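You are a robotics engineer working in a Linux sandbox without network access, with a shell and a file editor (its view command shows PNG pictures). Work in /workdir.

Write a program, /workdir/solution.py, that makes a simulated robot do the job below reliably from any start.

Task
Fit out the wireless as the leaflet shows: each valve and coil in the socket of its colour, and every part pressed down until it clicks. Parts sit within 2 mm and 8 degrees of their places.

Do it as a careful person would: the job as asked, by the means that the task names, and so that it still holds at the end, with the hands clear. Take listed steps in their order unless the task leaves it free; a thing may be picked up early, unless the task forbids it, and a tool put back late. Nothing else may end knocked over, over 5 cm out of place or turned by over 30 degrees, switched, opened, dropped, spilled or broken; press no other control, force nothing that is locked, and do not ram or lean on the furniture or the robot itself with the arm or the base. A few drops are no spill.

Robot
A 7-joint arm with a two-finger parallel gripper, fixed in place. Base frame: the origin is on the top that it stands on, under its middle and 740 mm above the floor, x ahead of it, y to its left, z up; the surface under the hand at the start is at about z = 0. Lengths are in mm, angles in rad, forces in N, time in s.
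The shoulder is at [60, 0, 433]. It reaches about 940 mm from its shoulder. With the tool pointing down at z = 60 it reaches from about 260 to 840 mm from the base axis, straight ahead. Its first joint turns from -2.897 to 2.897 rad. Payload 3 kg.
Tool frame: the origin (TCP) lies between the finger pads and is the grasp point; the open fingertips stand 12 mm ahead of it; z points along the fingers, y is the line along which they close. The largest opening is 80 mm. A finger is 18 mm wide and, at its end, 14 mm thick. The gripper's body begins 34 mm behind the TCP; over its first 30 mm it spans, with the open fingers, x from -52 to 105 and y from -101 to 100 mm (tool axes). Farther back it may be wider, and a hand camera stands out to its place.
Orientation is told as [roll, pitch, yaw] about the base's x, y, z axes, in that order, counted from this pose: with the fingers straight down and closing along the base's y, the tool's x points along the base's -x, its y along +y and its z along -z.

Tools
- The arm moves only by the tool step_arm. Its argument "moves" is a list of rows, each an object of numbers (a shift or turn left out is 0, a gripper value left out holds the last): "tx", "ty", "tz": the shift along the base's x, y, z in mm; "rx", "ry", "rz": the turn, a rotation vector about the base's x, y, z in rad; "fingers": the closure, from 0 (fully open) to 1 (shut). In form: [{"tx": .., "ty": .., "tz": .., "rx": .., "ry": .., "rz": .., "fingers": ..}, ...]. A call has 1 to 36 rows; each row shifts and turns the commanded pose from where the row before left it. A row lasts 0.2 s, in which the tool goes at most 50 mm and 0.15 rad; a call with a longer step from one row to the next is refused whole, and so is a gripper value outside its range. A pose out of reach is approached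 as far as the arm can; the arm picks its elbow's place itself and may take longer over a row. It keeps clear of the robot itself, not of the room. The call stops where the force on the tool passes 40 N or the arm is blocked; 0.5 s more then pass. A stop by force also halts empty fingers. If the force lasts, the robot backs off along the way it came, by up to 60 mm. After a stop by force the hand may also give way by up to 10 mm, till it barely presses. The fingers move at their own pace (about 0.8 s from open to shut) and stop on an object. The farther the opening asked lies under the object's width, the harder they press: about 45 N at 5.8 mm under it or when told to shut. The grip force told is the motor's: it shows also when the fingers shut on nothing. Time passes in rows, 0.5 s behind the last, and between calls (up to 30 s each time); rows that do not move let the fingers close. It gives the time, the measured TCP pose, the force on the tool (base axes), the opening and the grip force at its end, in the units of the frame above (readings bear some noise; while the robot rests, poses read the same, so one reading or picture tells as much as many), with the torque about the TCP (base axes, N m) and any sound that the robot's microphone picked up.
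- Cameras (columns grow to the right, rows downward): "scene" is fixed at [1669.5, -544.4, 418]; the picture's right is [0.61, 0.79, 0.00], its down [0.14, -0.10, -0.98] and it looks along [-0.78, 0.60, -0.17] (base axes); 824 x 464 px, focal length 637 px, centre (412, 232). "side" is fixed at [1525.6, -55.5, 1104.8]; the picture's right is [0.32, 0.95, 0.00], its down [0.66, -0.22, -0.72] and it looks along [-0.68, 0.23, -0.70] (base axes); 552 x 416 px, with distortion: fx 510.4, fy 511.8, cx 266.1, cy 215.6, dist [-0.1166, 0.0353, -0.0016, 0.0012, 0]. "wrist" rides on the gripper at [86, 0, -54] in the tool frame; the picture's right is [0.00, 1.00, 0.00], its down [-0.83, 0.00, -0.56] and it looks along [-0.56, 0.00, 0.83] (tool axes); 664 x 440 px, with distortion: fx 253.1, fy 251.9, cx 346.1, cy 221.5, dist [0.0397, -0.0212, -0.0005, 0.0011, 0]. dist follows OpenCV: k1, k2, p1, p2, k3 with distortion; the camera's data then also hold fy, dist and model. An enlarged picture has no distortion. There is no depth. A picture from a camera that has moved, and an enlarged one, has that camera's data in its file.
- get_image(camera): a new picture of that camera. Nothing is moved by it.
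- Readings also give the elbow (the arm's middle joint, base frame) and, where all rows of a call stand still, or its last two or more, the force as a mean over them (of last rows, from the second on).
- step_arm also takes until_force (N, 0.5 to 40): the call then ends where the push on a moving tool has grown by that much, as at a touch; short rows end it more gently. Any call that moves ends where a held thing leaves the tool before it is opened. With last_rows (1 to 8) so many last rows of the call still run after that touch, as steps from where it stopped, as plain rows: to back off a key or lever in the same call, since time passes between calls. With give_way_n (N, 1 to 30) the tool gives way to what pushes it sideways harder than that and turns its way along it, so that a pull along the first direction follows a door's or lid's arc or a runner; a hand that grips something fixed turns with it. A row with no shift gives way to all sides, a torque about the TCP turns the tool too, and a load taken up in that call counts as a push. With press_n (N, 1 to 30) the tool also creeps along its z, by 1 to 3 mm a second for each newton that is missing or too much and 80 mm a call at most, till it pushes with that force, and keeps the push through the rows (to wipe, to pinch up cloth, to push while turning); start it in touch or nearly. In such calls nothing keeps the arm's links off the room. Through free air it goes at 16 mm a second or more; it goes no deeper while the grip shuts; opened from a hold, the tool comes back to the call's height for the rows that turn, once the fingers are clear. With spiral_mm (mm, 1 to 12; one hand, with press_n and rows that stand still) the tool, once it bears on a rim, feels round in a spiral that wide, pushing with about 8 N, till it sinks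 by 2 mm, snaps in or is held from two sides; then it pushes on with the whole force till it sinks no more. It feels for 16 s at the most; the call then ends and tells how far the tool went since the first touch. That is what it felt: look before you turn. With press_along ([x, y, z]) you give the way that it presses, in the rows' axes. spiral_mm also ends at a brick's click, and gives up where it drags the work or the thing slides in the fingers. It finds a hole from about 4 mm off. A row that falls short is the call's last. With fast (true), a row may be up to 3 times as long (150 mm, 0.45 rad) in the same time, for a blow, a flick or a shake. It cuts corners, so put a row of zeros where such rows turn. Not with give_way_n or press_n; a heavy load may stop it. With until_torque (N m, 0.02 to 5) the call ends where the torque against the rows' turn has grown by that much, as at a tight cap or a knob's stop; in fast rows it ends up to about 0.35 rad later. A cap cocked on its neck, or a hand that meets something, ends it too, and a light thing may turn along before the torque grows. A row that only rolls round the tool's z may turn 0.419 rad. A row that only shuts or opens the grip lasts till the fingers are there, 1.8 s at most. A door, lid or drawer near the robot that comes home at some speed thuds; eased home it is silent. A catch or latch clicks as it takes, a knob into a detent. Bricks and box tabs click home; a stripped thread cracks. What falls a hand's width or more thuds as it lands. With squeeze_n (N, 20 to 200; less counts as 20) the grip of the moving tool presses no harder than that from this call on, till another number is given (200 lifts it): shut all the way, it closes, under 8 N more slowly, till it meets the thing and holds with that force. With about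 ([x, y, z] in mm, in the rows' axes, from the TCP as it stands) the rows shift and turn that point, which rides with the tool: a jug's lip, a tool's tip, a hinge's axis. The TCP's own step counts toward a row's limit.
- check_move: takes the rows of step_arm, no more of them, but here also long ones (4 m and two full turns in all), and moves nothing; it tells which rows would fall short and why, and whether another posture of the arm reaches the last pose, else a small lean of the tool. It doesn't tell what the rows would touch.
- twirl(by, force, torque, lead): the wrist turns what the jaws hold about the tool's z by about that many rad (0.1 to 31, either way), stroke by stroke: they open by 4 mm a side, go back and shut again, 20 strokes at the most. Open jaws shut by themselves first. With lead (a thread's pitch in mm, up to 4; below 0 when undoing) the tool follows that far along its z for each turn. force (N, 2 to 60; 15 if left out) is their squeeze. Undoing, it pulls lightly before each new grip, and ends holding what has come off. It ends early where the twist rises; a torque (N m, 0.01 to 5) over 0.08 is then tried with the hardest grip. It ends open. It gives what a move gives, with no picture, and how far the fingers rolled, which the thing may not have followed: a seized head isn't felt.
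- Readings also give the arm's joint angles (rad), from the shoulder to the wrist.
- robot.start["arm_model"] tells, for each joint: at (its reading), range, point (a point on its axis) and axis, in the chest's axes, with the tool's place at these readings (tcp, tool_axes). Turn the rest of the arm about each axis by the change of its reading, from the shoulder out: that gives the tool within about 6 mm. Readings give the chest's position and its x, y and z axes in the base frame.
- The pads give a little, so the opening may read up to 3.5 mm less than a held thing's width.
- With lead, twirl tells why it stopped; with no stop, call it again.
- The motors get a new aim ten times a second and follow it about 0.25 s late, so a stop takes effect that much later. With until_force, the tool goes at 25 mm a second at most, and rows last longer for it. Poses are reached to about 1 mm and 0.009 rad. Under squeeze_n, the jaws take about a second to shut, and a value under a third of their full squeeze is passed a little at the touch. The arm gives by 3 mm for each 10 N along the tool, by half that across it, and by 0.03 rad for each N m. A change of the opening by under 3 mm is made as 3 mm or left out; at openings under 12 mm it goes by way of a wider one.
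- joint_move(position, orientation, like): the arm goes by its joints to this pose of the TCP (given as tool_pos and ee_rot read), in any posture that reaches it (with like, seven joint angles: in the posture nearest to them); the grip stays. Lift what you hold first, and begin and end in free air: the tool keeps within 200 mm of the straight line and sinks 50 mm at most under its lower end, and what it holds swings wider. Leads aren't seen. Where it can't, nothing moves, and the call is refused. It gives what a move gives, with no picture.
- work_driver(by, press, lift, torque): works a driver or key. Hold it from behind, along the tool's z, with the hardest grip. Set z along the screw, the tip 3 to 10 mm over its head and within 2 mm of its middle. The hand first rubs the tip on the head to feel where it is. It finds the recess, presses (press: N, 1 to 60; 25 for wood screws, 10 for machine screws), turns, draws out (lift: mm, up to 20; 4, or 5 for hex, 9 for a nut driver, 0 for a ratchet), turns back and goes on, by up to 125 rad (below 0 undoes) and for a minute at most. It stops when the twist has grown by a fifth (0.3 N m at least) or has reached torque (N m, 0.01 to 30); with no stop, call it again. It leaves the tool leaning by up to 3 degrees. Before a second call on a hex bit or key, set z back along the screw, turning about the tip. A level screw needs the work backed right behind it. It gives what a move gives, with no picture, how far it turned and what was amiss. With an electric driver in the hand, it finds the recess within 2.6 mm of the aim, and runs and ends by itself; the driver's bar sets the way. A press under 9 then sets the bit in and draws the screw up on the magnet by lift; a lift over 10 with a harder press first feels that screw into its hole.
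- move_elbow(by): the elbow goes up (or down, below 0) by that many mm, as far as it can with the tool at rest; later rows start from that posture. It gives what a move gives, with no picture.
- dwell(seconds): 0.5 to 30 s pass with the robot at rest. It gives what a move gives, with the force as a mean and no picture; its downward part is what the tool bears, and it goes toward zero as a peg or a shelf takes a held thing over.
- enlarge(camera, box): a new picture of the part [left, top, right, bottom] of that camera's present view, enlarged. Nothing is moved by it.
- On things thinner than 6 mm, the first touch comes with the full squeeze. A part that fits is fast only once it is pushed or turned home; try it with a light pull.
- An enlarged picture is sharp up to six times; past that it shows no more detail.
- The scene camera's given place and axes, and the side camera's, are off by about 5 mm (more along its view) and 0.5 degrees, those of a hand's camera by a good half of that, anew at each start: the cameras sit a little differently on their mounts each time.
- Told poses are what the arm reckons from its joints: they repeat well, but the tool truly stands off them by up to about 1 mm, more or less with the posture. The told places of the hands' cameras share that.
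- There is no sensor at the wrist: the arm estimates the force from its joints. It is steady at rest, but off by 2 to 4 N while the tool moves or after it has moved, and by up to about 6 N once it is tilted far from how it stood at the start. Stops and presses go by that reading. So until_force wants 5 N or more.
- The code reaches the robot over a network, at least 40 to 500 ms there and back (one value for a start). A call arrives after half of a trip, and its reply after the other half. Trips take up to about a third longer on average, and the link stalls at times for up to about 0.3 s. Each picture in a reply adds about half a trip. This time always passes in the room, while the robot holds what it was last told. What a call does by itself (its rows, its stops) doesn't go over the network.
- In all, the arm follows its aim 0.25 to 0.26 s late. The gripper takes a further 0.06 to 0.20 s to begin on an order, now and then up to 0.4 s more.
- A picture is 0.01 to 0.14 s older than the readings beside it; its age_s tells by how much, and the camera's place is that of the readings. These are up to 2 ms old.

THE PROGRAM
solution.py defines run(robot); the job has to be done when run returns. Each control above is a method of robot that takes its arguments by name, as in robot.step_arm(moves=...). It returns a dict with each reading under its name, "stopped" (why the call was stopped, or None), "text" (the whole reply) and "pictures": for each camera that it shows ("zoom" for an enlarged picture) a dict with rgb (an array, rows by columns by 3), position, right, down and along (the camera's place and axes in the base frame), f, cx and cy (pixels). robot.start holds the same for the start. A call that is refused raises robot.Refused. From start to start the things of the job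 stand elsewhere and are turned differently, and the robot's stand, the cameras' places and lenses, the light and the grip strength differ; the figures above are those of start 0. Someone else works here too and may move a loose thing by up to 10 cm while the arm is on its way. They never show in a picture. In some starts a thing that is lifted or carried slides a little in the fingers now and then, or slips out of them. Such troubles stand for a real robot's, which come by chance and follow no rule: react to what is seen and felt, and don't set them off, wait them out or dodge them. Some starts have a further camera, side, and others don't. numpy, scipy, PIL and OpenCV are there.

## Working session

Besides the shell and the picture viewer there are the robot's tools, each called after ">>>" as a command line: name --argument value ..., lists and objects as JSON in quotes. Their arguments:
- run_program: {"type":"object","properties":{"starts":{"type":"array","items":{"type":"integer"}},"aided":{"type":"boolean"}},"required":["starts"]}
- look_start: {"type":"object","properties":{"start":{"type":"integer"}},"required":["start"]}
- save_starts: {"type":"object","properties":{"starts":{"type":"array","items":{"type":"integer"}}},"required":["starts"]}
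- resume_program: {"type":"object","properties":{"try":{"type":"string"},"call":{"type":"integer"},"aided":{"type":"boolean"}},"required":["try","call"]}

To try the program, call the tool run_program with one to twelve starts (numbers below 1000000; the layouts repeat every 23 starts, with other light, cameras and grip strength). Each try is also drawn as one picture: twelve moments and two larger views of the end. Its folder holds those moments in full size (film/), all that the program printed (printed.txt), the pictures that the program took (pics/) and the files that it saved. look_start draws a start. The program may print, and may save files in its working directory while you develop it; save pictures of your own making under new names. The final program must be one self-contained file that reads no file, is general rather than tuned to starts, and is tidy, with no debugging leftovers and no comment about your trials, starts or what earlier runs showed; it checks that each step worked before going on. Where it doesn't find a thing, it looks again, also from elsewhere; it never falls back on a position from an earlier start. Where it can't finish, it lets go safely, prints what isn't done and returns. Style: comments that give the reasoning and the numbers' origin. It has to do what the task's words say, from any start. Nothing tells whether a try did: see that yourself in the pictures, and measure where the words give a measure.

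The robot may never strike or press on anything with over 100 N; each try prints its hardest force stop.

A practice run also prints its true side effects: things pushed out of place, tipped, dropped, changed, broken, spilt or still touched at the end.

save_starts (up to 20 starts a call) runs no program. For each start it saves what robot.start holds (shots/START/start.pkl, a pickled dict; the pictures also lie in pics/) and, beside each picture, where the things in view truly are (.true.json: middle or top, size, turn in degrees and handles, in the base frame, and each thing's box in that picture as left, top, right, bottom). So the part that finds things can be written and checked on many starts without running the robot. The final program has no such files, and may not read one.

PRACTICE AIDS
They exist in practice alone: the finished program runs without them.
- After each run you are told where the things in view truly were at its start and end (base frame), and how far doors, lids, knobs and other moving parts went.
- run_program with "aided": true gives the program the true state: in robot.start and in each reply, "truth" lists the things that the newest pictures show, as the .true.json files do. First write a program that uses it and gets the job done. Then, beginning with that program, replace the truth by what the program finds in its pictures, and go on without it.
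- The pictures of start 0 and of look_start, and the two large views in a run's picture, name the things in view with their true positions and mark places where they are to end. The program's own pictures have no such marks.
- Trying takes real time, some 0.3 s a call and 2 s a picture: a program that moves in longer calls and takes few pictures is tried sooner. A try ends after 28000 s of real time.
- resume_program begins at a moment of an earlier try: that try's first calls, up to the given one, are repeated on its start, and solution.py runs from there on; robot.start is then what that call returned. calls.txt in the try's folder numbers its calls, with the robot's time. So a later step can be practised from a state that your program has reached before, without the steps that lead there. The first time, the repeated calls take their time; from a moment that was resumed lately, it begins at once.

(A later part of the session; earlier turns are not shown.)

```bash
cd /workdir; cat fake.py; sed -n 200,220p fk/102.txt; echo; sed -n 55,63p fk/123.txt; echo; sed -n 210,220p fk/126.txt; echo; sed -n 290,306p fk/126.txt
```

```text
# kinematic stand-in: python fake.py FIRST LAST [drop chance per glide] [real]
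import os; os.environ['OMP_NUM_THREADS']=os.environ['OPENBLAS_NUM_THREADS']='1'
import warnings; warnings.simplefilter("ignore")
import sys,glob,pickle,time,types,numpy as np,traceback
src=''.join(open(f).read() for f in sorted(glob.glob('/workdir/src/[a-z]_*.py')))+open('/workdir/dev.py').read()
fn='/tmp/lib_fake%d.py'%os.getpid(); open(fn,'w').write(src); exec(compile(src,fn,'exec'))
gt=pickle.load(open('/workdir/gt.pkl','rb')); START=pickle.load(open('/workdir/shots/0/start.pkl','rb'))
DEV_MAX_SETBACKS=25
NAME={id(s):n for n,s in SHAPES.items()}
def lying(name,rng,az=None):
    sh=SHAPES[name]; az=rng.uniform(0,360) if az is None else az
    tilt=sh.lies; u=rng.random()
    if name=='knob': tilt=[0,np.pi,sh.lies][rng.integers(3)]
    elif name=='can' and u<0.15: tilt=[0,np.pi][rng.integers(2)]
    elif 'coil' in name and u<0.08: tilt=np.pi
    return tilted(sh,tilt,[az],[[90,270][rng.integers(2)] if sh.bars else rng.uniform(0,360)])[0,0]
def settle(W,name,T):
    sh=SHAPES[name]; T=shifted(T,200*UP)
    for _ in range(60):
        g=W.gap(T,sh.hull)
        if g<0.05: break
        T=shifted(T,-g*UP)
    return T
class Fake:
    class Refused(Exception): pass
    def __init__(self,W,rng,drop):
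        self.W,self.rng,self.drop=W,rng,drop; self.q=np.array(START['joint angles']); self.aim=self.T; self.opening=80.; self.held=None; self.t=0; self.heard=None; self.seated=set(); self.touch=[]; self.drops=0
        self.start=dict(START,**self.reply()); self.mount=inv(self.T)@camera_pose(START['pictures']['wrist'])
    @property
    def T(self): return links(self.q)[-1]
    def reply(self,stopped=None):
        T=self.T; h,self.heard=self.heard,None
        return {'tool_pos':T[:3,3],'ee_rot':Rotation.from_matrix(T[:3,:3]@FINGERS_DOWN).as_euler('xyz'),'joint angles':self.q,'wrist_force':[0,0,0],'torque':[0,0,0],'gripper_width':self.opening,'grip_force':40,'stopped':stopped,'time_s':self.t,'heard':h}
    def truth(self,name): return self.T@self.in_hand if name==self.held else self.W.parts[name]
    def fall(self):
        name=self.held; p=middle_of(name,self.truth(name)); self.held=None; self.opening=0.; self.drops+=1
        for k in range(3000):
            xy=p[:2]+self.rng.normal(0,45+k/30,2); T=settle(World(self.W.case),name,shifted(lying(name,self.rng),np.r_[xy,0])); hull=carry(T,SHAPES[name].hull); z=hull[:,2].min()
            tab,board=self.W.edge_distances(middle_of(name,T))
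            if z<11 and tab<-40 and (board<-15 or z<1) and self.W.gap(T,SHAPES[name].hull,floor=False)>0 and np.linalg.norm(xy)<840: break
        self.W=self.W.with_part(name,T); dev_note('## DROP',name,carry(inv(self.W.board),middle_of(name,T)),(inv(self.W.board)@T)[:3,2])
    def grip(self,closure):
        want=80*(1-closure); self.t+=1.5
        if self.held and want>self.opening:
            name,T=self.held,self.truth(self.held); self.held=None; sh=SHAPES[name]
            if name in self.seated: T=pose(T[:3,:3],self.W.seat(name)[:3,3])
            elif len(sh.pins) and T[2,2]>0.99: T=pose(T[:3,:3],np.r_[T[:2,3],RACK_TOP])
            else:
                az=np.arctan2(T[1,2],T[0,2]); up=T[2,2]>(0.6 if sh.squat else 0.97); y=T[:3,:3].T@frame_along(T[:3,2])[:,1]
                R=tilted(sh,0 if up else np.pi if T[2,2]<-0.95 else sh.lies,[az/DEG],[([90,270][int(y[0]<0)] if sh.bars else np.arctan2(y[0],y[1])/DEG)])[0,0]
                T=settle(self.W,name,shifted(R,middle_of(name,T)*[1,1,0]))
            self.W=self.W.with_part(name,T)
        elif want<self.opening and not self.held:
            for name,T in self.W.parts.items():
                if name not in self.seated and SHAPES[name].distance(carry(inv(T)@self.T,grid([0],[0],(-4,0,4,8)))).min()<0:
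                    for o in np.arange(self.opening,want,-0.5):
                        if SHAPES[name].distance(carry(inv(T)@self.T,finger_points(o))).min()<-0.5:
                            self.held,self.in_hand,self.opening=name,inv(self.T)@T,o; self.W=self.W.without(name); return
        if not self.held: self.opening=want
    def check(self,what):
        g=self.W.gap(self.T,np.concatenate([HAND_COARSE,finger_points(self.opening)])); a=self.W.arm_gap(self.q[None])[0]
        if min(g,a)<-1: self.touch.append(min(g,a)); dev_note('## TOUCH',what,g,a,traceback.extract_stack()[-5].name)
    def step_arm(self,moves,until_force=None,**k):
        self.t+=0.5
        for i,m in enumerate(moves):
            if 'fingers' in m: self.grip(m['fingers']); continue
            s=np.array([m['tx'],m['ty'],m['tz']]); w=np.array([m['rx'],m['ry'],m['rz']]); self.t+=0.2
            if np.linalg.norm(s)>50 or np.linalg.norm(w)>0.15: raise self.Refused('row too long')
            n=int(np.linalg.norm(s)/1.5)+1 if until_force else 1
            for _ in range(n):
                self.aim=pose(Rotation.from_rotvec(w/n).as_matrix()@self.aim[:3,:3],self.aim[:3,3]+s/n)
                q=follow(self.q[None],self.aim[None],5)[0]
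                if np.isnan(q).any(): self.aim=self.T; dev_note('## SHORT'); return self.reply()
                before=self.T; self.q=q
                if self.held:
                    T=self.truth(self.held); off=T[:3,3]-self.W.seat(self.held)[:3,3]
                    if np.linalg.norm(off[:2])<3 and T[2,2]>0.99:
                        if off[2]<0.5: self.heard='snap'; self.seated.add(self.held)
                        if off[2]<0.5 and until_force: return self.reply('as much as was asked')
                    elif until_force and s[2]<0 and self.W.gap(T,SHAPES[self.held].hull)<0: return self.reply('as much as was asked')
                elif until_force==12:
                    for _ in range(1):
                        for name,T in self.W.parts.items():
                            if name not in self.seated and SHAPES[name].distance(carry(inv(T)@self.T,finger_points(0))).min()<0:
                                T=shifted(T,s/n); others=self.W.without(name)
                                if others.gap(T,SHAPES[name].hull,floor=False)<-4:
                                    self.aim=before; self.q=follow(self.q[None],before[None],5)[0]; return self.reply('as much as was asked')
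                                self.W=others.with_part(name,T)
            if until_force!=12: self.check('row')
            if self.held and self.held not in self.seated and not until_force and len(moves)>4 and self.rng.random()<self.drop/len(moves) and self.drops<5:
                self.fall(); self.aim=self.T; return self.reply('the held thing left the tool')
        return self.reply()
    def joint_move(self,position,orientation,like):
        T=pose(Rotation.from_euler('xyz',orientation).as_matrix()@FINGERS_DOWN,position)
        q=follow(np.clip(np.array(like)+self.rng.normal(0,0.08,7),JOINT_LOW+0.05,JOINT_HIGH-0.05)[None],T[None],20)[0]
        self.q=np.array(like) if np.isnan(q).any() else q; self.aim=T; self.t+=2; self.check('joint'); return self.reply()
    def enlarge(self,camera,box):
        C=self.T@self.mount; L=START['pictures']['wrist']; k=664/(box[2]-box[0])
        return dict(self.reply(),pictures={'zoom':dict(rgb=np.zeros((440,664,3),np.uint8),position=C[:3,3],right=C[:3,0],down=C[:3,1],along=C[:3,2],f=L['f']*k,cx=(L['cx']-box[0])*k,cy=(L['cy']-box[1])*k)})
def near(name,T): return np.linalg.norm(middle_of(name,T)-middle_of(name,R.truth(name)))
def fit_edges(shape,T,*a,**k):
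    name=NAME.get(id(shape))
    return (T,0.6) if name is None else (R.truth(name),0.6) if near(name,T)<50 else (T,0.05)
class Search:
    def __init__(self,views,world,white): self.world=world
    def judge(self,name,T): return (2.,30.) if near(name,T)<12 else (-1.,30.)
    def find(self,name,region,guess=None): return (R.truth(name),2.,30.) if np.linalg.norm(region-middle_of(name,R.truth(name)),axis=1).min()<40 else (guess if guess is not None else pose(),-1.,30.)
    def place(self,name,T): self.world=self.world.with_part(name,T)
    def remove(self,name): self.world=self.world.without(name)
def find_spin(shape,T,view,world):
    s=np.zeros(len(SPINS)); s[::len(SPINS)//len(shape.pins)]=20*(visible_outline(shape,T,view,world,1.5)[2].sum()>8); return s
spot_case=lambda view:R.W.case; fit_case=lambda views,case:(case,np.eye(4),24); grey_socket_colour=lambda *a:np.ones(3)
def dev_view(view,arm,reply): view.index=0; DEV['arm']=arm
def layout(seed,real):
    rng=np.random.default_rng(seed)
    if real: return World(gt[seed%23]['case'],gt[seed%23]['parts']),'real%d'%(seed%23),rng
    while True:
        i,j=rng.integers(23,size=2); case=shifted(gt[i]['case'],np.r_[rng.uniform(-15,15,2),0]); M=case@inv(gt[j]['case'])
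        W=World(case,{n:M@T for n,T in gt[j]['parts'].items()}); r=[np.linalg.norm(middle_of(n,T)[:2]) for n,T in W.parts.items()]
        if i!=j and min(r)>235 and max(r)<835: return W,'case%d parts%d'%(i,j),rng
if __name__=='__main__':
  os.makedirs('/workdir/fk',exist_ok=True)
  for seed in range(int(sys.argv[1]),int(sys.argv[2])+1):
    W,label,rng=layout(seed,'real' in sys.argv); R=Fake(W,rng,float(sys.argv[3])); DEV.update(notes=[],setbacks=0,arm=None,job=None); t0=time.process_time()
    import io,contextlib as cl
    with cl.redirect_stdout(io.StringIO()) as out:
        try: _run(R)
        except Exception: dev_note('!! CRASH',traceback.format_exc()[-900:])
    lines=[n['line'] for n in DEV['notes']]; open('/workdir/fk/%d.txt'%seed,'w').write('\n'.join(lines)+'\n'); pickle.dump((W.case,DEV['notes']),open('/workdir/fk/%d.pkl'%seed,'wb'))
    import collections
    sb=collections.Counter(l[9:] for l in out.getvalue().splitlines() if l.startswith('Setback') and 'left the' not in l)
    print(seed,label,'OK' if len(R.seated)==8 else 'FAIL %d'%len(R.seated),'CRASH'*any('CRASH' in l for l in lines),'drops',R.drops,'takes',sum('gripped' in l for l in lines),'push',sum('pushed' in l for l in lines),'touch',len(R.touch),'%.0f'%min(R.touch+[0]),'cpu %.0f'%(time.process_time()-t0),dict(sb) or '',flush=True)
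199 t502   beside blue coil 2.00 30.00 0.60 0.00 ['v0', 'v0']
200 t502   beside green coil 2.00 30.00 0.60 0.25 ['v0', 'v0']
201 t502   beside knob 2.00 30.00 0.60 0.00 ['v0', 'v0']
202 t502   beside aerial 2.00 30.00 0.60 0.00 ['v0', 'v0']
203 t502 grip red valve 13.93 h55 a-90 t-110 38.00 
204 t511 before red valve 44.00 0.60 2.00 [0. 0. 0.] 0.00 ['v0']
205 t513   at grip [ 0. -0.  0.] [ 0. -0. -0.] [0. 0. 0.] 
206 t515   gripped 36.50 38.00 [0. 0. 0.] 40 
207 t517 held red valve 0.60 False 0.00 h55 a-90 t-110 ['v0', 'v0']
208 t517   seat costs inf 
209 t517 park red valve [-160. -105.   24.] [0. 0. 1.] 
210 t523 held red valve 0.60 False 0.00 h55 a-90 t-110 ['v0', 'v0']
211 t523 sight 0.60 [0. 0. 0.] ['v0']
212 t525   entering [ 0.  -0.  13.5] [-0. -0.  0.] 
213 t526   touched [ 0.   -0.   -0.25] [0. 0. 0.] 
214 t526 in red valve [0, 0] 0 [ 0. -0.] [ 0. -0.] True 
215 t529 ## TOUCH row 16.45 -4.50 park 
216 t530 ## TOUCH row 30.52 -4.50 move 
217 t530 ## TOUCH row 37.18 -2.82 move 
218 t531 == next red valve [] 
219 t538 inspect red valve 2.00 30.00 0.60 1.23 ['v0', 'v0']

54 t158   beside gold valve 2.00 30.00 0.60 0.00 ['v0', 'v0']
55 t158   beside can 2.00 30.00 0.60 1.11 ['v0', 'v0']
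56 t158   beside knob 2.00 30.00 0.60 0.00 ['v0', 'v0']
57 t158   beside aerial 2.00 30.00 0.60 0.00 ['v0', 'v0']
58 t158 push grey valve [-220.45 -175.01   31.33] [ 1.14 45.99  0.  ] 
59 t168 pushed 46.00 [0. 0. 0.] 
60 t169 == next grey valve [] 
61 t171 ## TOUCH row -4.00 45.00 close_ups 
62 t181 inspect grey valve 2.00 30.00 0.60 1.19 ['v0', 'v0']

209 t494 == next aerial [] 
210 t504 inspect aerial 2.00 30.00 0.60 0.00 ['v0', 'v0']
211 t504   beside blue coil 2.00 30.00 0.60 1.33 ['v0', 'v0']
212 t504   beside green coil 2.00 30.00 0.60 0.00 ['v0', 'v0']
213 t504   beside knob 2.00 30.00 0.60 0.00 ['v0', 'v0']
214 t504 push aerial [212.15 151.45  36.  ] [ -0. -66.   0.] 
215 t510 pushed 66.00 [0. 0. 0.] 
216 t512 == next aerial [] 
217 t514 ## TOUCH row -3.75 45.00 close_ups 
218 t520 inspect aerial 2.00 30.00 0.60 0.13 ['v0', 'v0']
219 t520   beside blue coil 2.00 30.00 0.60 1.33 ['v0', 'v0']

289 t701   touched [ 0.    0.   -0.25] [0. 0. 0.] 
290 t701 in green coil [0, 0] 0 [ 0. -0.] [0. 0.] True 
291 t701   press [-0.    0.   -1.75] [0. 0. 0.] True 
292 t702   press [-0.   -0.   -3.25] [0. 0. 0.] True 
293 t703   press [ 0.    0.   -4.75] [0. 0. 0.] True 
294 t703   press [-0.   -0.   -6.25] [0. 0. 0.] True 
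295 t704 pressed green coil True [-0.    0.   -7.05] [0. 0. 0.] 
296 t707 check green coil 0.60 2.00 30.00 [ 0. -0.  0.] ['v0']
297 t708 == next blue coil [] 
298 t722 inspect blue coil 2.00 30.00 0.60 1.33 ['v0', 'v0']
299 t722   spin blue coil 0 40.00 all 0 40.00 
300 t722   beside knob 2.00 30.00 0.60 0.00 ['v0', 'v0']
301 t722 grip blue coil 5.84 h68 a45 t90 38.00 
302 t735 ## TOUCH row 21.39 -10.98 take 
303 t736 before blue coil 58.00 0.60 2.00 [0. 0. 0.] 0.00 ['v0']
304 t736 ## TOUCH row 15.88 -2.14 take 
305 t737   at grip [ 0. -0. -0.] [-0. -0.  0.] [0. 0. 0.] 
```

```bash
cd /workdir; cat src/h_plan.py
```

```text
# --------------------------------------------------------------------------
# Planning: how to hold a part, and where to set it down on the way
# --------------------------------------------------------------------------

TURNS = 36              # grips are tried every 10 degrees round a part's axis
PLAY = 6.0              # the open fingers leave at least this much room round the part, both sides together
LEAST_GAP = 1.5         # the errors of the camera and the arm together stay under this
APPROACH = 45.0         # from this far back the fingertips are clear of the thickest part
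WRIST_EYE = (86, 0, -54)
REGRIP = 6.0            # the cost of setting a part down and taking it again


def wary_gap(world, tools, points, spared=None):
    """Like World.gap, but a part that is about to roll away counts as 7 mm nearer, unless it is the spared one."""
    gap = world.gap(tools, points, within=15.0)
    for name, T in world.parts.items():
        if name != spared and world.precarious(name):
            near = np.linalg.norm(tools[:, :3, 3] - T[:3, 3], axis=1) < 260
            gap[near] = np.minimum(gap[near], SHAPES[name].distance(carry(inv(T) @ tools[near], points)).min(1) - 7)
    return gap


def hand_gap(world, tools, opening, spared=None):
    """How near the hand comes to anything at the tool poses; the body counts as 2 mm bigger than it is."""
    gap = wary_gap(world, tools, finger_points(opening), spared)
    for points in (HAND_COARSE, HAND_FINE[HAND_FINE[:, 2] > -103]):
        for free in np.array_split(np.flatnonzero(gap > LEAST_GAP), len(gap) // 1000 + 1):
            gap[free] = np.minimum(gap[free], wary_gap(world, tools[free], points, spared) - 2)
    return gap


def hand_costs(world, tools, openings, near=None):
    """The cost of coming to each tool pose and leaving it, both along the fingers and straight up; and the posture."""
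    gap = np.zeros(len(tools))
    for opening in np.unique(openings):
        some = np.flatnonzero(openings == opening)
        gap[some] = hand_gap(world, tools[some], opening)
        points = np.concatenate([finger_points(opening), HAND_COARSE[HAND_COARSE[:, 2] > -103]])
        for back, up in ((15, 0), (30, 0), (APPROACH, 0), (0, 15), (0, 35)):
            some = some[gap[some] > LEAST_GAP]
            away = shifted(tools[some], up * UP - back * tools[some, :3, 2])
            gap[some] = np.minimum(gap[some], wary_gap(world, away, points))
    costs, q = np.full(len(tools), np.inf), np.zeros((len(tools), 7))
    free = gap > LEAST_GAP
    costs[free], q[free] = reach(world, tools[free], near)
    for away in (tools @ pose(p=-APPROACH * UP), shifted(tools, 35 * UP)):
        some = np.flatnonzero(np.isfinite(costs))
        if len(some):
            costs[some[np.isnan(follow(q[some], away[some], 6)).any(1)]] = np.inf
    if near is not None and np.isinf(costs).all():
        return hand_costs(world, tools, openings)        # a posture farther from the present one may still do
    # The cost of a tight fit falls off over 2.5 mm, much as the chance of a touch does.
    return costs + 8 * np.exp(-gap.clip(0) / 2.5), q


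class Grips:
    """The ways to hold a part, as tool poses in its frame: one row for each kind, one column for each turn.

    A kind is a height on the part's axis, a tilt of the fingers from that axis (above 0 the camera
    goes toward the pins), and how far ahead of the TCP the axis passes between the pads.
    """

    def __init__(self, name):
        shape = SHAPES[name]
        tilts = np.union1d(np.arange(-130, 131, 10), (25, 35, 45, 55))
        height, tilt, ahead = grid(shape.grips, tilts, (2, 5, 8)).T
        kinds = pose(turn(1, -tilt * DEG) @ FINGERS_DOWN, height[:, None] * UP) @ pose(p=-ahead[:, None] * UP)
        tools = pose(turn(2, np.arange(TURNS) * 2 * np.pi / TURNS)) @ kinds[:, None]
        width = np.array([shape.width(h) for h in height])
        fits = np.ones(tools.shape[:2], bool)
        for k, T in enumerate(tools if shape.bars else tools[:, :1]):
            fits[k] &= shape.distance(carry(T, finger_points(width[k] + 1))).min(1) > -0.4
            if fits[k].any():
                fits[k] &= shape.distance(carry(T, HAND_FINE[HAND_FINE[:, 2] > -103])).min(1) > 3
                fits[k] &= shape.distance(carry(T @ pose(p=(0, 0, -15)), finger_points(width[k] + PLAY))).min(1) > 1
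        if shape.bars:
            # The mast is square, and among the wires it can be taken only across their plane.
            quarter, rest = np.divmod(np.arange(TURNS), TURNS // 4)
            fits &= (height[:, None] < 20) | (rest == 0) & ((height[:, None] < 40) | (quarter % 2 == 0))
        fits &= shape.distance(carry(tools, WRIST_EYE)) > 25       # the camera shows nothing that is very near
        keep = fits.any(1)
        self.tools, self.width, self.tilt = tools[keep], width[keep], tilt[keep]
        # A grip is the safer the more of the pads bears and the nearer it is to the part's middle.
        firm = np.interp(ahead, (2, 5, 8), (0, 0.4, 2.5)) + np.abs(height - shape.middle[2]) / 40
        self.cost = np.where(fits, firm[:, None], np.inf)[keep]
        self.seating = np.interp(tilt, *shape.seating, left=np.inf, right=np.inf)[keep] + 3 * (ahead[keep] > 7)

    def costs(self, world, T, wanted=True, near=None):
        """The cost of each wanted grip on the part at the pose T."""
        tools = T @ self.tools
        wanted = wanted & np.isfinite(self.cost) & (tools[..., 2, 2] < 0.05)
        costs = np.full(self.cost.shape, np.inf)
        openings = np.broadcast_to(self.width[:, None] + PLAY, costs.shape)
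        costs[wanted] = hand_costs(world, tools[wanted], openings[wanted], near)[0]
        return costs


@functools.cache
def grips_of(name):
    return Grips(name)


def symmetric_turns(name):
    """The turns about its axis that leave a part fit for its socket."""
    count = len(SHAPES[name].pins) or TURNS
    return pose(turn(2, np.arange(count) * 2 * np.pi / count))


def seat_costs(world, name):
    """For each grip, the cost of seating the part with it, turned whichever way is best."""
    grips = grips_of(name)
    costs = grips.costs(world.without(name), world.seat(name), np.isfinite(grips.seating)[:, None])
    costs += grips.seating[:, None]
    count = len(symmetric_turns(name))
    return np.tile(costs.reshape(len(costs), count, -1).min(1), count)


def free_spots(world, name):
    """A few places on the table in front of the rack that are clear and in easy reach."""
    spots = carry(world.board, grid(spaced(-400, 400, 25), spaced(-310, -235, 25), [0]))
    room = world.without(name).distance(spots + 45 * UP, floor=False, within=130.0)
    # 520 mm is the middle of the arm's reach with the tool pointing down.
    cost = (130 - room) / 15 + np.abs(np.linalg.norm(spots, axis=1) - 520) / 60
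    cost[room < SHAPES[name].reach + 25] = np.inf
    chosen = []
    while len(chosen) < 3 and np.isfinite(cost.min()):
        chosen.append(spots[cost.argmin()])
        cost[np.linalg.norm(spots - chosen[-1], axis=1) < 120] = np.inf
    return chosen


def stands(world, name):
    """Where the part can be stood upright: pins go into a free hole of the rack, the others stand on the table."""
    if not len(SHAPES[name].pins):
        return [pose(p=spot) for spot in free_spots(world, name)]
    holes = [world.board @ pose(p=(x, y, RACK_TOP)) for x, y in RACK_HOLES]
    others = world.without(name)
    body = SHAPES[name].hull[SHAPES[name].hull[:, 2] > 6]
    holes = [T for T in holes if others.gap(T, body) > 5]
    return sorted(holes, key=lambda T: abs(np.linalg.norm(T[:2, 3]) - 500))[:4]


def tilted(shape, tilt, directions, rolls=(0,)):
    """Poses in which the shape touches the table at the origin: a row for each direction, a column for each roll."""
    R = turn(2, np.multiply(directions, DEG))[:, None] @ turn(1, tilt) @ turn(2, np.multiply(rolls, DEG))
    T = pose(R) @ pose(p=-shape.middle)
    return shifted(T, -carry(T, shape.hull)[..., 2].min(-1)[..., None] * UP)


def releases(name, T):
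    """The poses in which the part may be let go, so that it comes to stand at the pose T."""
    if not SHAPES[name].squat:
        return T[None]
    return np.concatenate([T[None], T @ tilted(SHAPES[name], 45 * DEG, range(0, 360, 90))[:, 0]])


def beds(world, name):
    """Poses in which the part lies on a free spot: a row for each spot and direction, a column for each roll."""
    shape = SHAPES[name]
    rolls = (70, 90, 110, 250, 270, 290) if shape.bars else range(0, 360, 10)        # the aerial lies only flat
    lying = tilted(shape, shape.lies, range(0, 360, 30), rolls)
    return [row for spot in free_spots(world, name)[:2] for row in shifted(lying, spot)]


def onward_costs(world, name, seat):
    """For each grip, what it will cost to get the part seated from there, given the seat's costs."""
    grips = grips_of(name)
    upright, every_third = np.full(seat.shape, np.inf), np.arange(TURNS) % 3 == 0
    for T in (T for stand in stands(world, name)[:2] for T in releases(name, stand)):
        upright = np.minimum(upright, grips.costs(world.without(name), T, every_third).min(1, keepdims=True))
    # Standing in the rack, a part is set down blind unless the camera has its pins in view.
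    blind = 3.0 * ~np.isfinite(grips.seating)[:, None]
    return np.minimum(seat, np.minimum(upright + blind + REGRIP, 2.5 * REGRIP) + min(seat.min(), 10))


def any_spin(name, costs):
    """The costs to expect while it isn't known how the pins are turned."""
    return np.broadcast_to(costs.mean(1, keepdims=True), costs.shape) if SHAPES[name].hides_spin else costs


def lifts_free(world, name):
    """Whether the part can go straight up without lifting another one."""
    lifted = shifted(world.parts[name], np.array([8, 16, 25, 40])[:, None] * UP)
    return world.without(name).gap(lifted, SHAPES[name].hull).min() > -2.5


def best_grip(world, name, onward=0.0):
    """The cheapest grip on a loose part as (cost, tool pose in the part's frame, width)."""
    grips = grips_of(name)
    T = world.parts[name]
    lean = np.arccos(np.clip(-(T @ grips.tools)[..., 2, 2], -1, 1))
    least, total = grips.cost + onward + 0.5 * lean, np.full(lean.shape, np.inf)
    # The likeliest grips are tried first, and the others only while they could still be better.
    levels = np.sort(least[np.isfinite(least) & (lean < np.pi / 2)])[::500].tolist() + [np.inf]
    for low, high in zip(levels, levels[1:]):
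        if low < total.min() - 1:
            total = np.minimum(total, least + grips.costs(world.without(name), T, (least >= low) & (least < high)))
    k = np.unravel_index(total.argmin(), total.shape)
    return total[k], grips.tools[k], grips.width[k[0]]


def can_take(world, name):
    return lifts_free(world, name) and np.isfinite(best_grip(world, name)[0])


def placing_costs(world, in_hand, width, places, near=None):
    """The cost of bringing the held part down to each of the places and letting go, and the postures."""
    tools = places @ inv(in_hand)
    costs, q = np.full(len(places), np.inf), np.zeros((len(places), 7))
    some = tools[:, 2, 2] < 0.1
    costs[some], q[some] = hand_costs(world, tools[some], np.full(some.sum(), width + PLAY), near)
    return costs, q


def best_parking(world, name, in_hand, width, onward, spin_known, shun):
    """Where to set the held part down so that the next grip is a good one, as (pose, posture), or None.

    The place has to be well away from the points in shun.
    """
    grips, options = grips_of(name), []
    spins = pose(turn(2, np.arange(TURNS) * 2 * np.pi / TURNS))

    def allowed(T):
        return all(np.linalg.norm(T[:2, 3] - point[:2]) > 150 for point in shun)

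    for T in filter(allowed, stands(world, name)):
        places = (releases(name, T)[:, None] @ spins).reshape(-1, 4, 4)
        costs, q = placing_costs(world, in_hand, width, places)
        costs[world.gap(shifted(places, 15 * UP), SHAPES[name].hull) < 3] = np.inf
        if np.isfinite(costs).any():
            # The hand's room round a standing part doesn't depend on how that is turned: one table serves all spins.
            table = np.full(grips.cost.shape, np.inf)
            kinds = np.isfinite(grips.seating)
            table[kinds] = hand_costs(world, (T @ grips.tools[kinds]).reshape(-1, 4, 4),
                                      np.repeat(grips.width[kinds] + PLAY, TURNS))[0].reshape(-1, TURNS)
            ahead = grips.cost + (onward if spin_known else any_spin(name, onward))
            # The spin may change by a step while the part is let go and taken again.
            ahead = ahead if SHAPES[name].bars else ndimage.maximum_filter1d(ahead, 3, axis=1, mode='wrap')
            costs += np.resize([(np.roll(table, -k, 1) + ahead).min() for k in range(TURNS)], len(costs))
            costs += 5 * (1 - places[:, 2, 2])
            options.append((costs.min(), places[costs.argmin()], q[costs.argmin()]))
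    if min([option[0] for option in options] + [np.inf]) > REGRIP:
        for row in beds(world, name):
            costs, q = placing_costs(world, in_hand, width, row)
            costs += 0.2 * (row[:, 2, 3] - row[:, 2, 3].min())        # what is let go aslant has yet to fall flat
            k = costs.argmin()
            if np.isfinite(costs[k]) and allowed(row[k]):
                again = best_grip(world.with_part(name, row[k]), name, any_spin(name, onward))[0]
                options.append((costs[k] + min(again, 40), row[k], q[k]))
    return cheapest(options)


def push_at(world, name, target, way, length):
    """The best way for shut fingers to come down behind this point of the part and push it so far along.

    It is given as (cost, tool pose at the start, posture, the stroke).
    """
    shape, T, others = SHAPES[name], world.parts[name], world.without(name)
    quarter, sideways, forward, height = grid(range(4), range(-45, 46, 15), range(-40, 41, 20), (4, 10)).T
    tools = pose(turn(2, np.arctan2(way[1], way[0])) @ turn(0, sideways * DEG) @ turn(1, forward * DEG)
                 @ turn(2, quarter * np.pi / 2) @ FINGERS_DOWN, target) @ pose(p=(0, 0, -6))
    lowest = carry(T, shape.hull)[:, 2].min() + height
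    tools = shifted(tools, (lowest - carry(tools, finger_points(0))[..., 2].min(1))[:, None] * UP)
    # Start as near behind the part as the hand can come down without touching it.
    behind = shifted(tools[:, None], -spaced(11, 110, 3)[:, None] * way)
    clear = shape.distance(carry(inv(T) @ behind, finger_points(0)[::2])).min(-1) > 5
    tools = behind[np.arange(len(tools)), clear.argmax(1)][clear.any(1)]
    gap = np.min([hand_gap(world, shifted(tools, up * UP), 0, name) for up in (0, 15, 35)], 0)
    for step in spaced(10, length + 6, 15):
        some = gap > LEAST_GAP
        gap[some] = np.minimum(gap[some], hand_gap(others, shifted(tools[some], step * way), 0))
    tools, gap = tools[gap > LEAST_GAP], gap[gap > LEAST_GAP]
    costs, q = reach(others, tools)
    some = np.isfinite(costs)
    if not some.any():
        return (np.inf,)
    last = follow(q[some], shifted(tools[some], length * way))
    costs[some] += np.where(np.isnan(last).any(1), np.inf, awkwardness(np.nan_to_num(last)))
    costs += 8 * np.exp(-gap / 2.5) + 2 * (1 + tools[:, 2, 2])
    k = costs.argmin()
    return costs[k], tools[k], q[k], (length + 6) * way


def cheapest(options):
    """What follows the cost in the cheapest of the options, or None if none is possible."""
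    best = min(options, key=lambda option: option[0], default=(np.inf,))
    return best[1:] if np.isfinite(best[0]) else None


def best_push(world, name, movable=()):
    """A push that slides the part straight to where it can be taken, or None.  The movable parts may go along."""
    shape, T, track = SHAPES[name], world.parts[name], world.without(name, *movable)
    level = T[:3, 2] * [1, 1, 0]
    rolls = np.linalg.norm(level) > 0.5 and not shape.bars
    ways = [world.board[:3, :3] @ unit(np.array(way, float)) for way in [(1, 0, 0), (0, 1, 0), (1, 1, 0), (1, -1, 0)]]
    ways = ways[:2] + [unit(level)] if rolls else ways
    options = []
    for way in ways + [-way for way in ways]:
        lengths = spaced(10, 280, 10)
        path = shifted(T, lengths[:, None] * way)
        table, board = world.edge_distances(carry(path, shape.middle))
        free = (track.gap(path, shape.hull, floor=False) > -3) & (table < max(table[0] + 1, -80))
        # What rolls over the board's edge would run away.
        if board[0] > 0 or rolls and abs(way @ level) < 0.9:
            free &= board * np.sign(board[0]) > min(abs(board[0]) - 1, 40)
        free = np.minimum.accumulate(free)
        length = next((length for length, there in list(zip(lengths[free], path[free]))[1::2]
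                       if can_take(track.with_part(name, there), name)), None)
        if length is not None:
            length = min(length + 20, lengths[free][-1])
            ends = carry(T, np.outer([shape.bottom, shape.top], UP))
            rear = (ends @ way).argmin()
            target = (ends[rear] + ends.mean(0)) / 2 if abs(way @ level) > 0.5 else ends.mean(0)
            cost, *push = push_at(world, name, target, way, length)
            # A part rolls off when pushed from the side, and a valve swerves when pushed on its dome.
            cost += length / 60 + 4 * np.linalg.norm(np.cross(way, level)) + 1.5 * (rear and name.endswith('valve'))
            options.append((cost, *push))
    return cheapest(options)


def nudge(world, name, tried):
    """For a part that no straight push frees: a short push that turns one end toward more room, or None.

    Pushes like the ones tried before, given as (where the fingers began, the stroke), are put last.
    """
    shape, T, others = SHAPES[name], world.parts[name], world.without(name)
    hull = carry(T, shape.hull)

    def room(point):
        """The hand needs about 70 mm from all that is as high as the case, and the arm 450 mm from its base."""
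        return (others.distance(np.r_[point[:2], PANEL_TOP - 5], floor=False, within=70.0)
                + 0.4 * min(np.linalg.norm(point[:2]), 450))

    spots = [z * UP for z in (8, shape.middle[2], shape.top - 8)] + [(x, 0, CROSS) for x in (-40, 40) if shape.bars]
    hopes = []
    for target, way in itertools.product(carry(T, spots), from_above(np.arange(0, 360, 22.5) * DEG, np.pi / 2)):
        away, lengths = np.linalg.norm(hull - target, axis=1), spaced(10, 50, 10)
        free = others.gap(pose(p=lengths[:, None] * way), hull[away < away.min() + 15], floor=False) > -3
        length = lengths[np.minimum.accumulate(free)].max(initial=0)
        if length >= 20 and world.edge_distances(target + length * way)[0] < -60:
            hopes.append((room(target + length * way) - room(target), target, way, length))
    options = []
    for gain, target, way, length in sorted(hopes, key=lambda hope: -hope[0]):
        cost, *push = push_at(world, name, target, way, length)
        if push:
            again = sum(np.linalg.norm(push[0][:3, 3] - start) < 30 and unit(stroke) @ way > 0.8
                        for start, stroke in tried)
            options.append((cost - gain / 4 + 10 * again, *push))
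        if len(options) > 11:
            break
    return cheapest(options)


def way_to_free(world, name, loose, tried):
    """What to do about a part that can't be taken: (a part to take away, None) or (a part to push, the push)."""
    middles = {n: carry(world.parts[n], SHAPES[n].middle) for n in list(loose) + [name]}
    apart = {n: np.linalg.norm(middles[n] - middles[name]) for n in loose if n != name}
    near = sorted((n for n in apart if apart[n] < 220), key=apart.get)
    handy = [n for n in near if can_take(world, n)]
    for other in handy:
        if can_take(world.without(other), name):
            return other, None
    if handy and can_take(world.without(*handy), name):
        return handy[0], None
    push = best_push(world, name)
    if push:
        return name, push
    for other in handy:
        if best_push(world.without(other), name):
            return other, None
    for other in [name] + [n for n in near if n not in handy]:
        push = best_push(world, other, [n for n in loose if n != other])
        if push:
            return other, push
    hemming = [n for n in handy if apart[n] < 130]
    push = None if hemming else nudge(world, name, tried)
    if push:
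        return name, push
    return (handy + [name])[0], None
```

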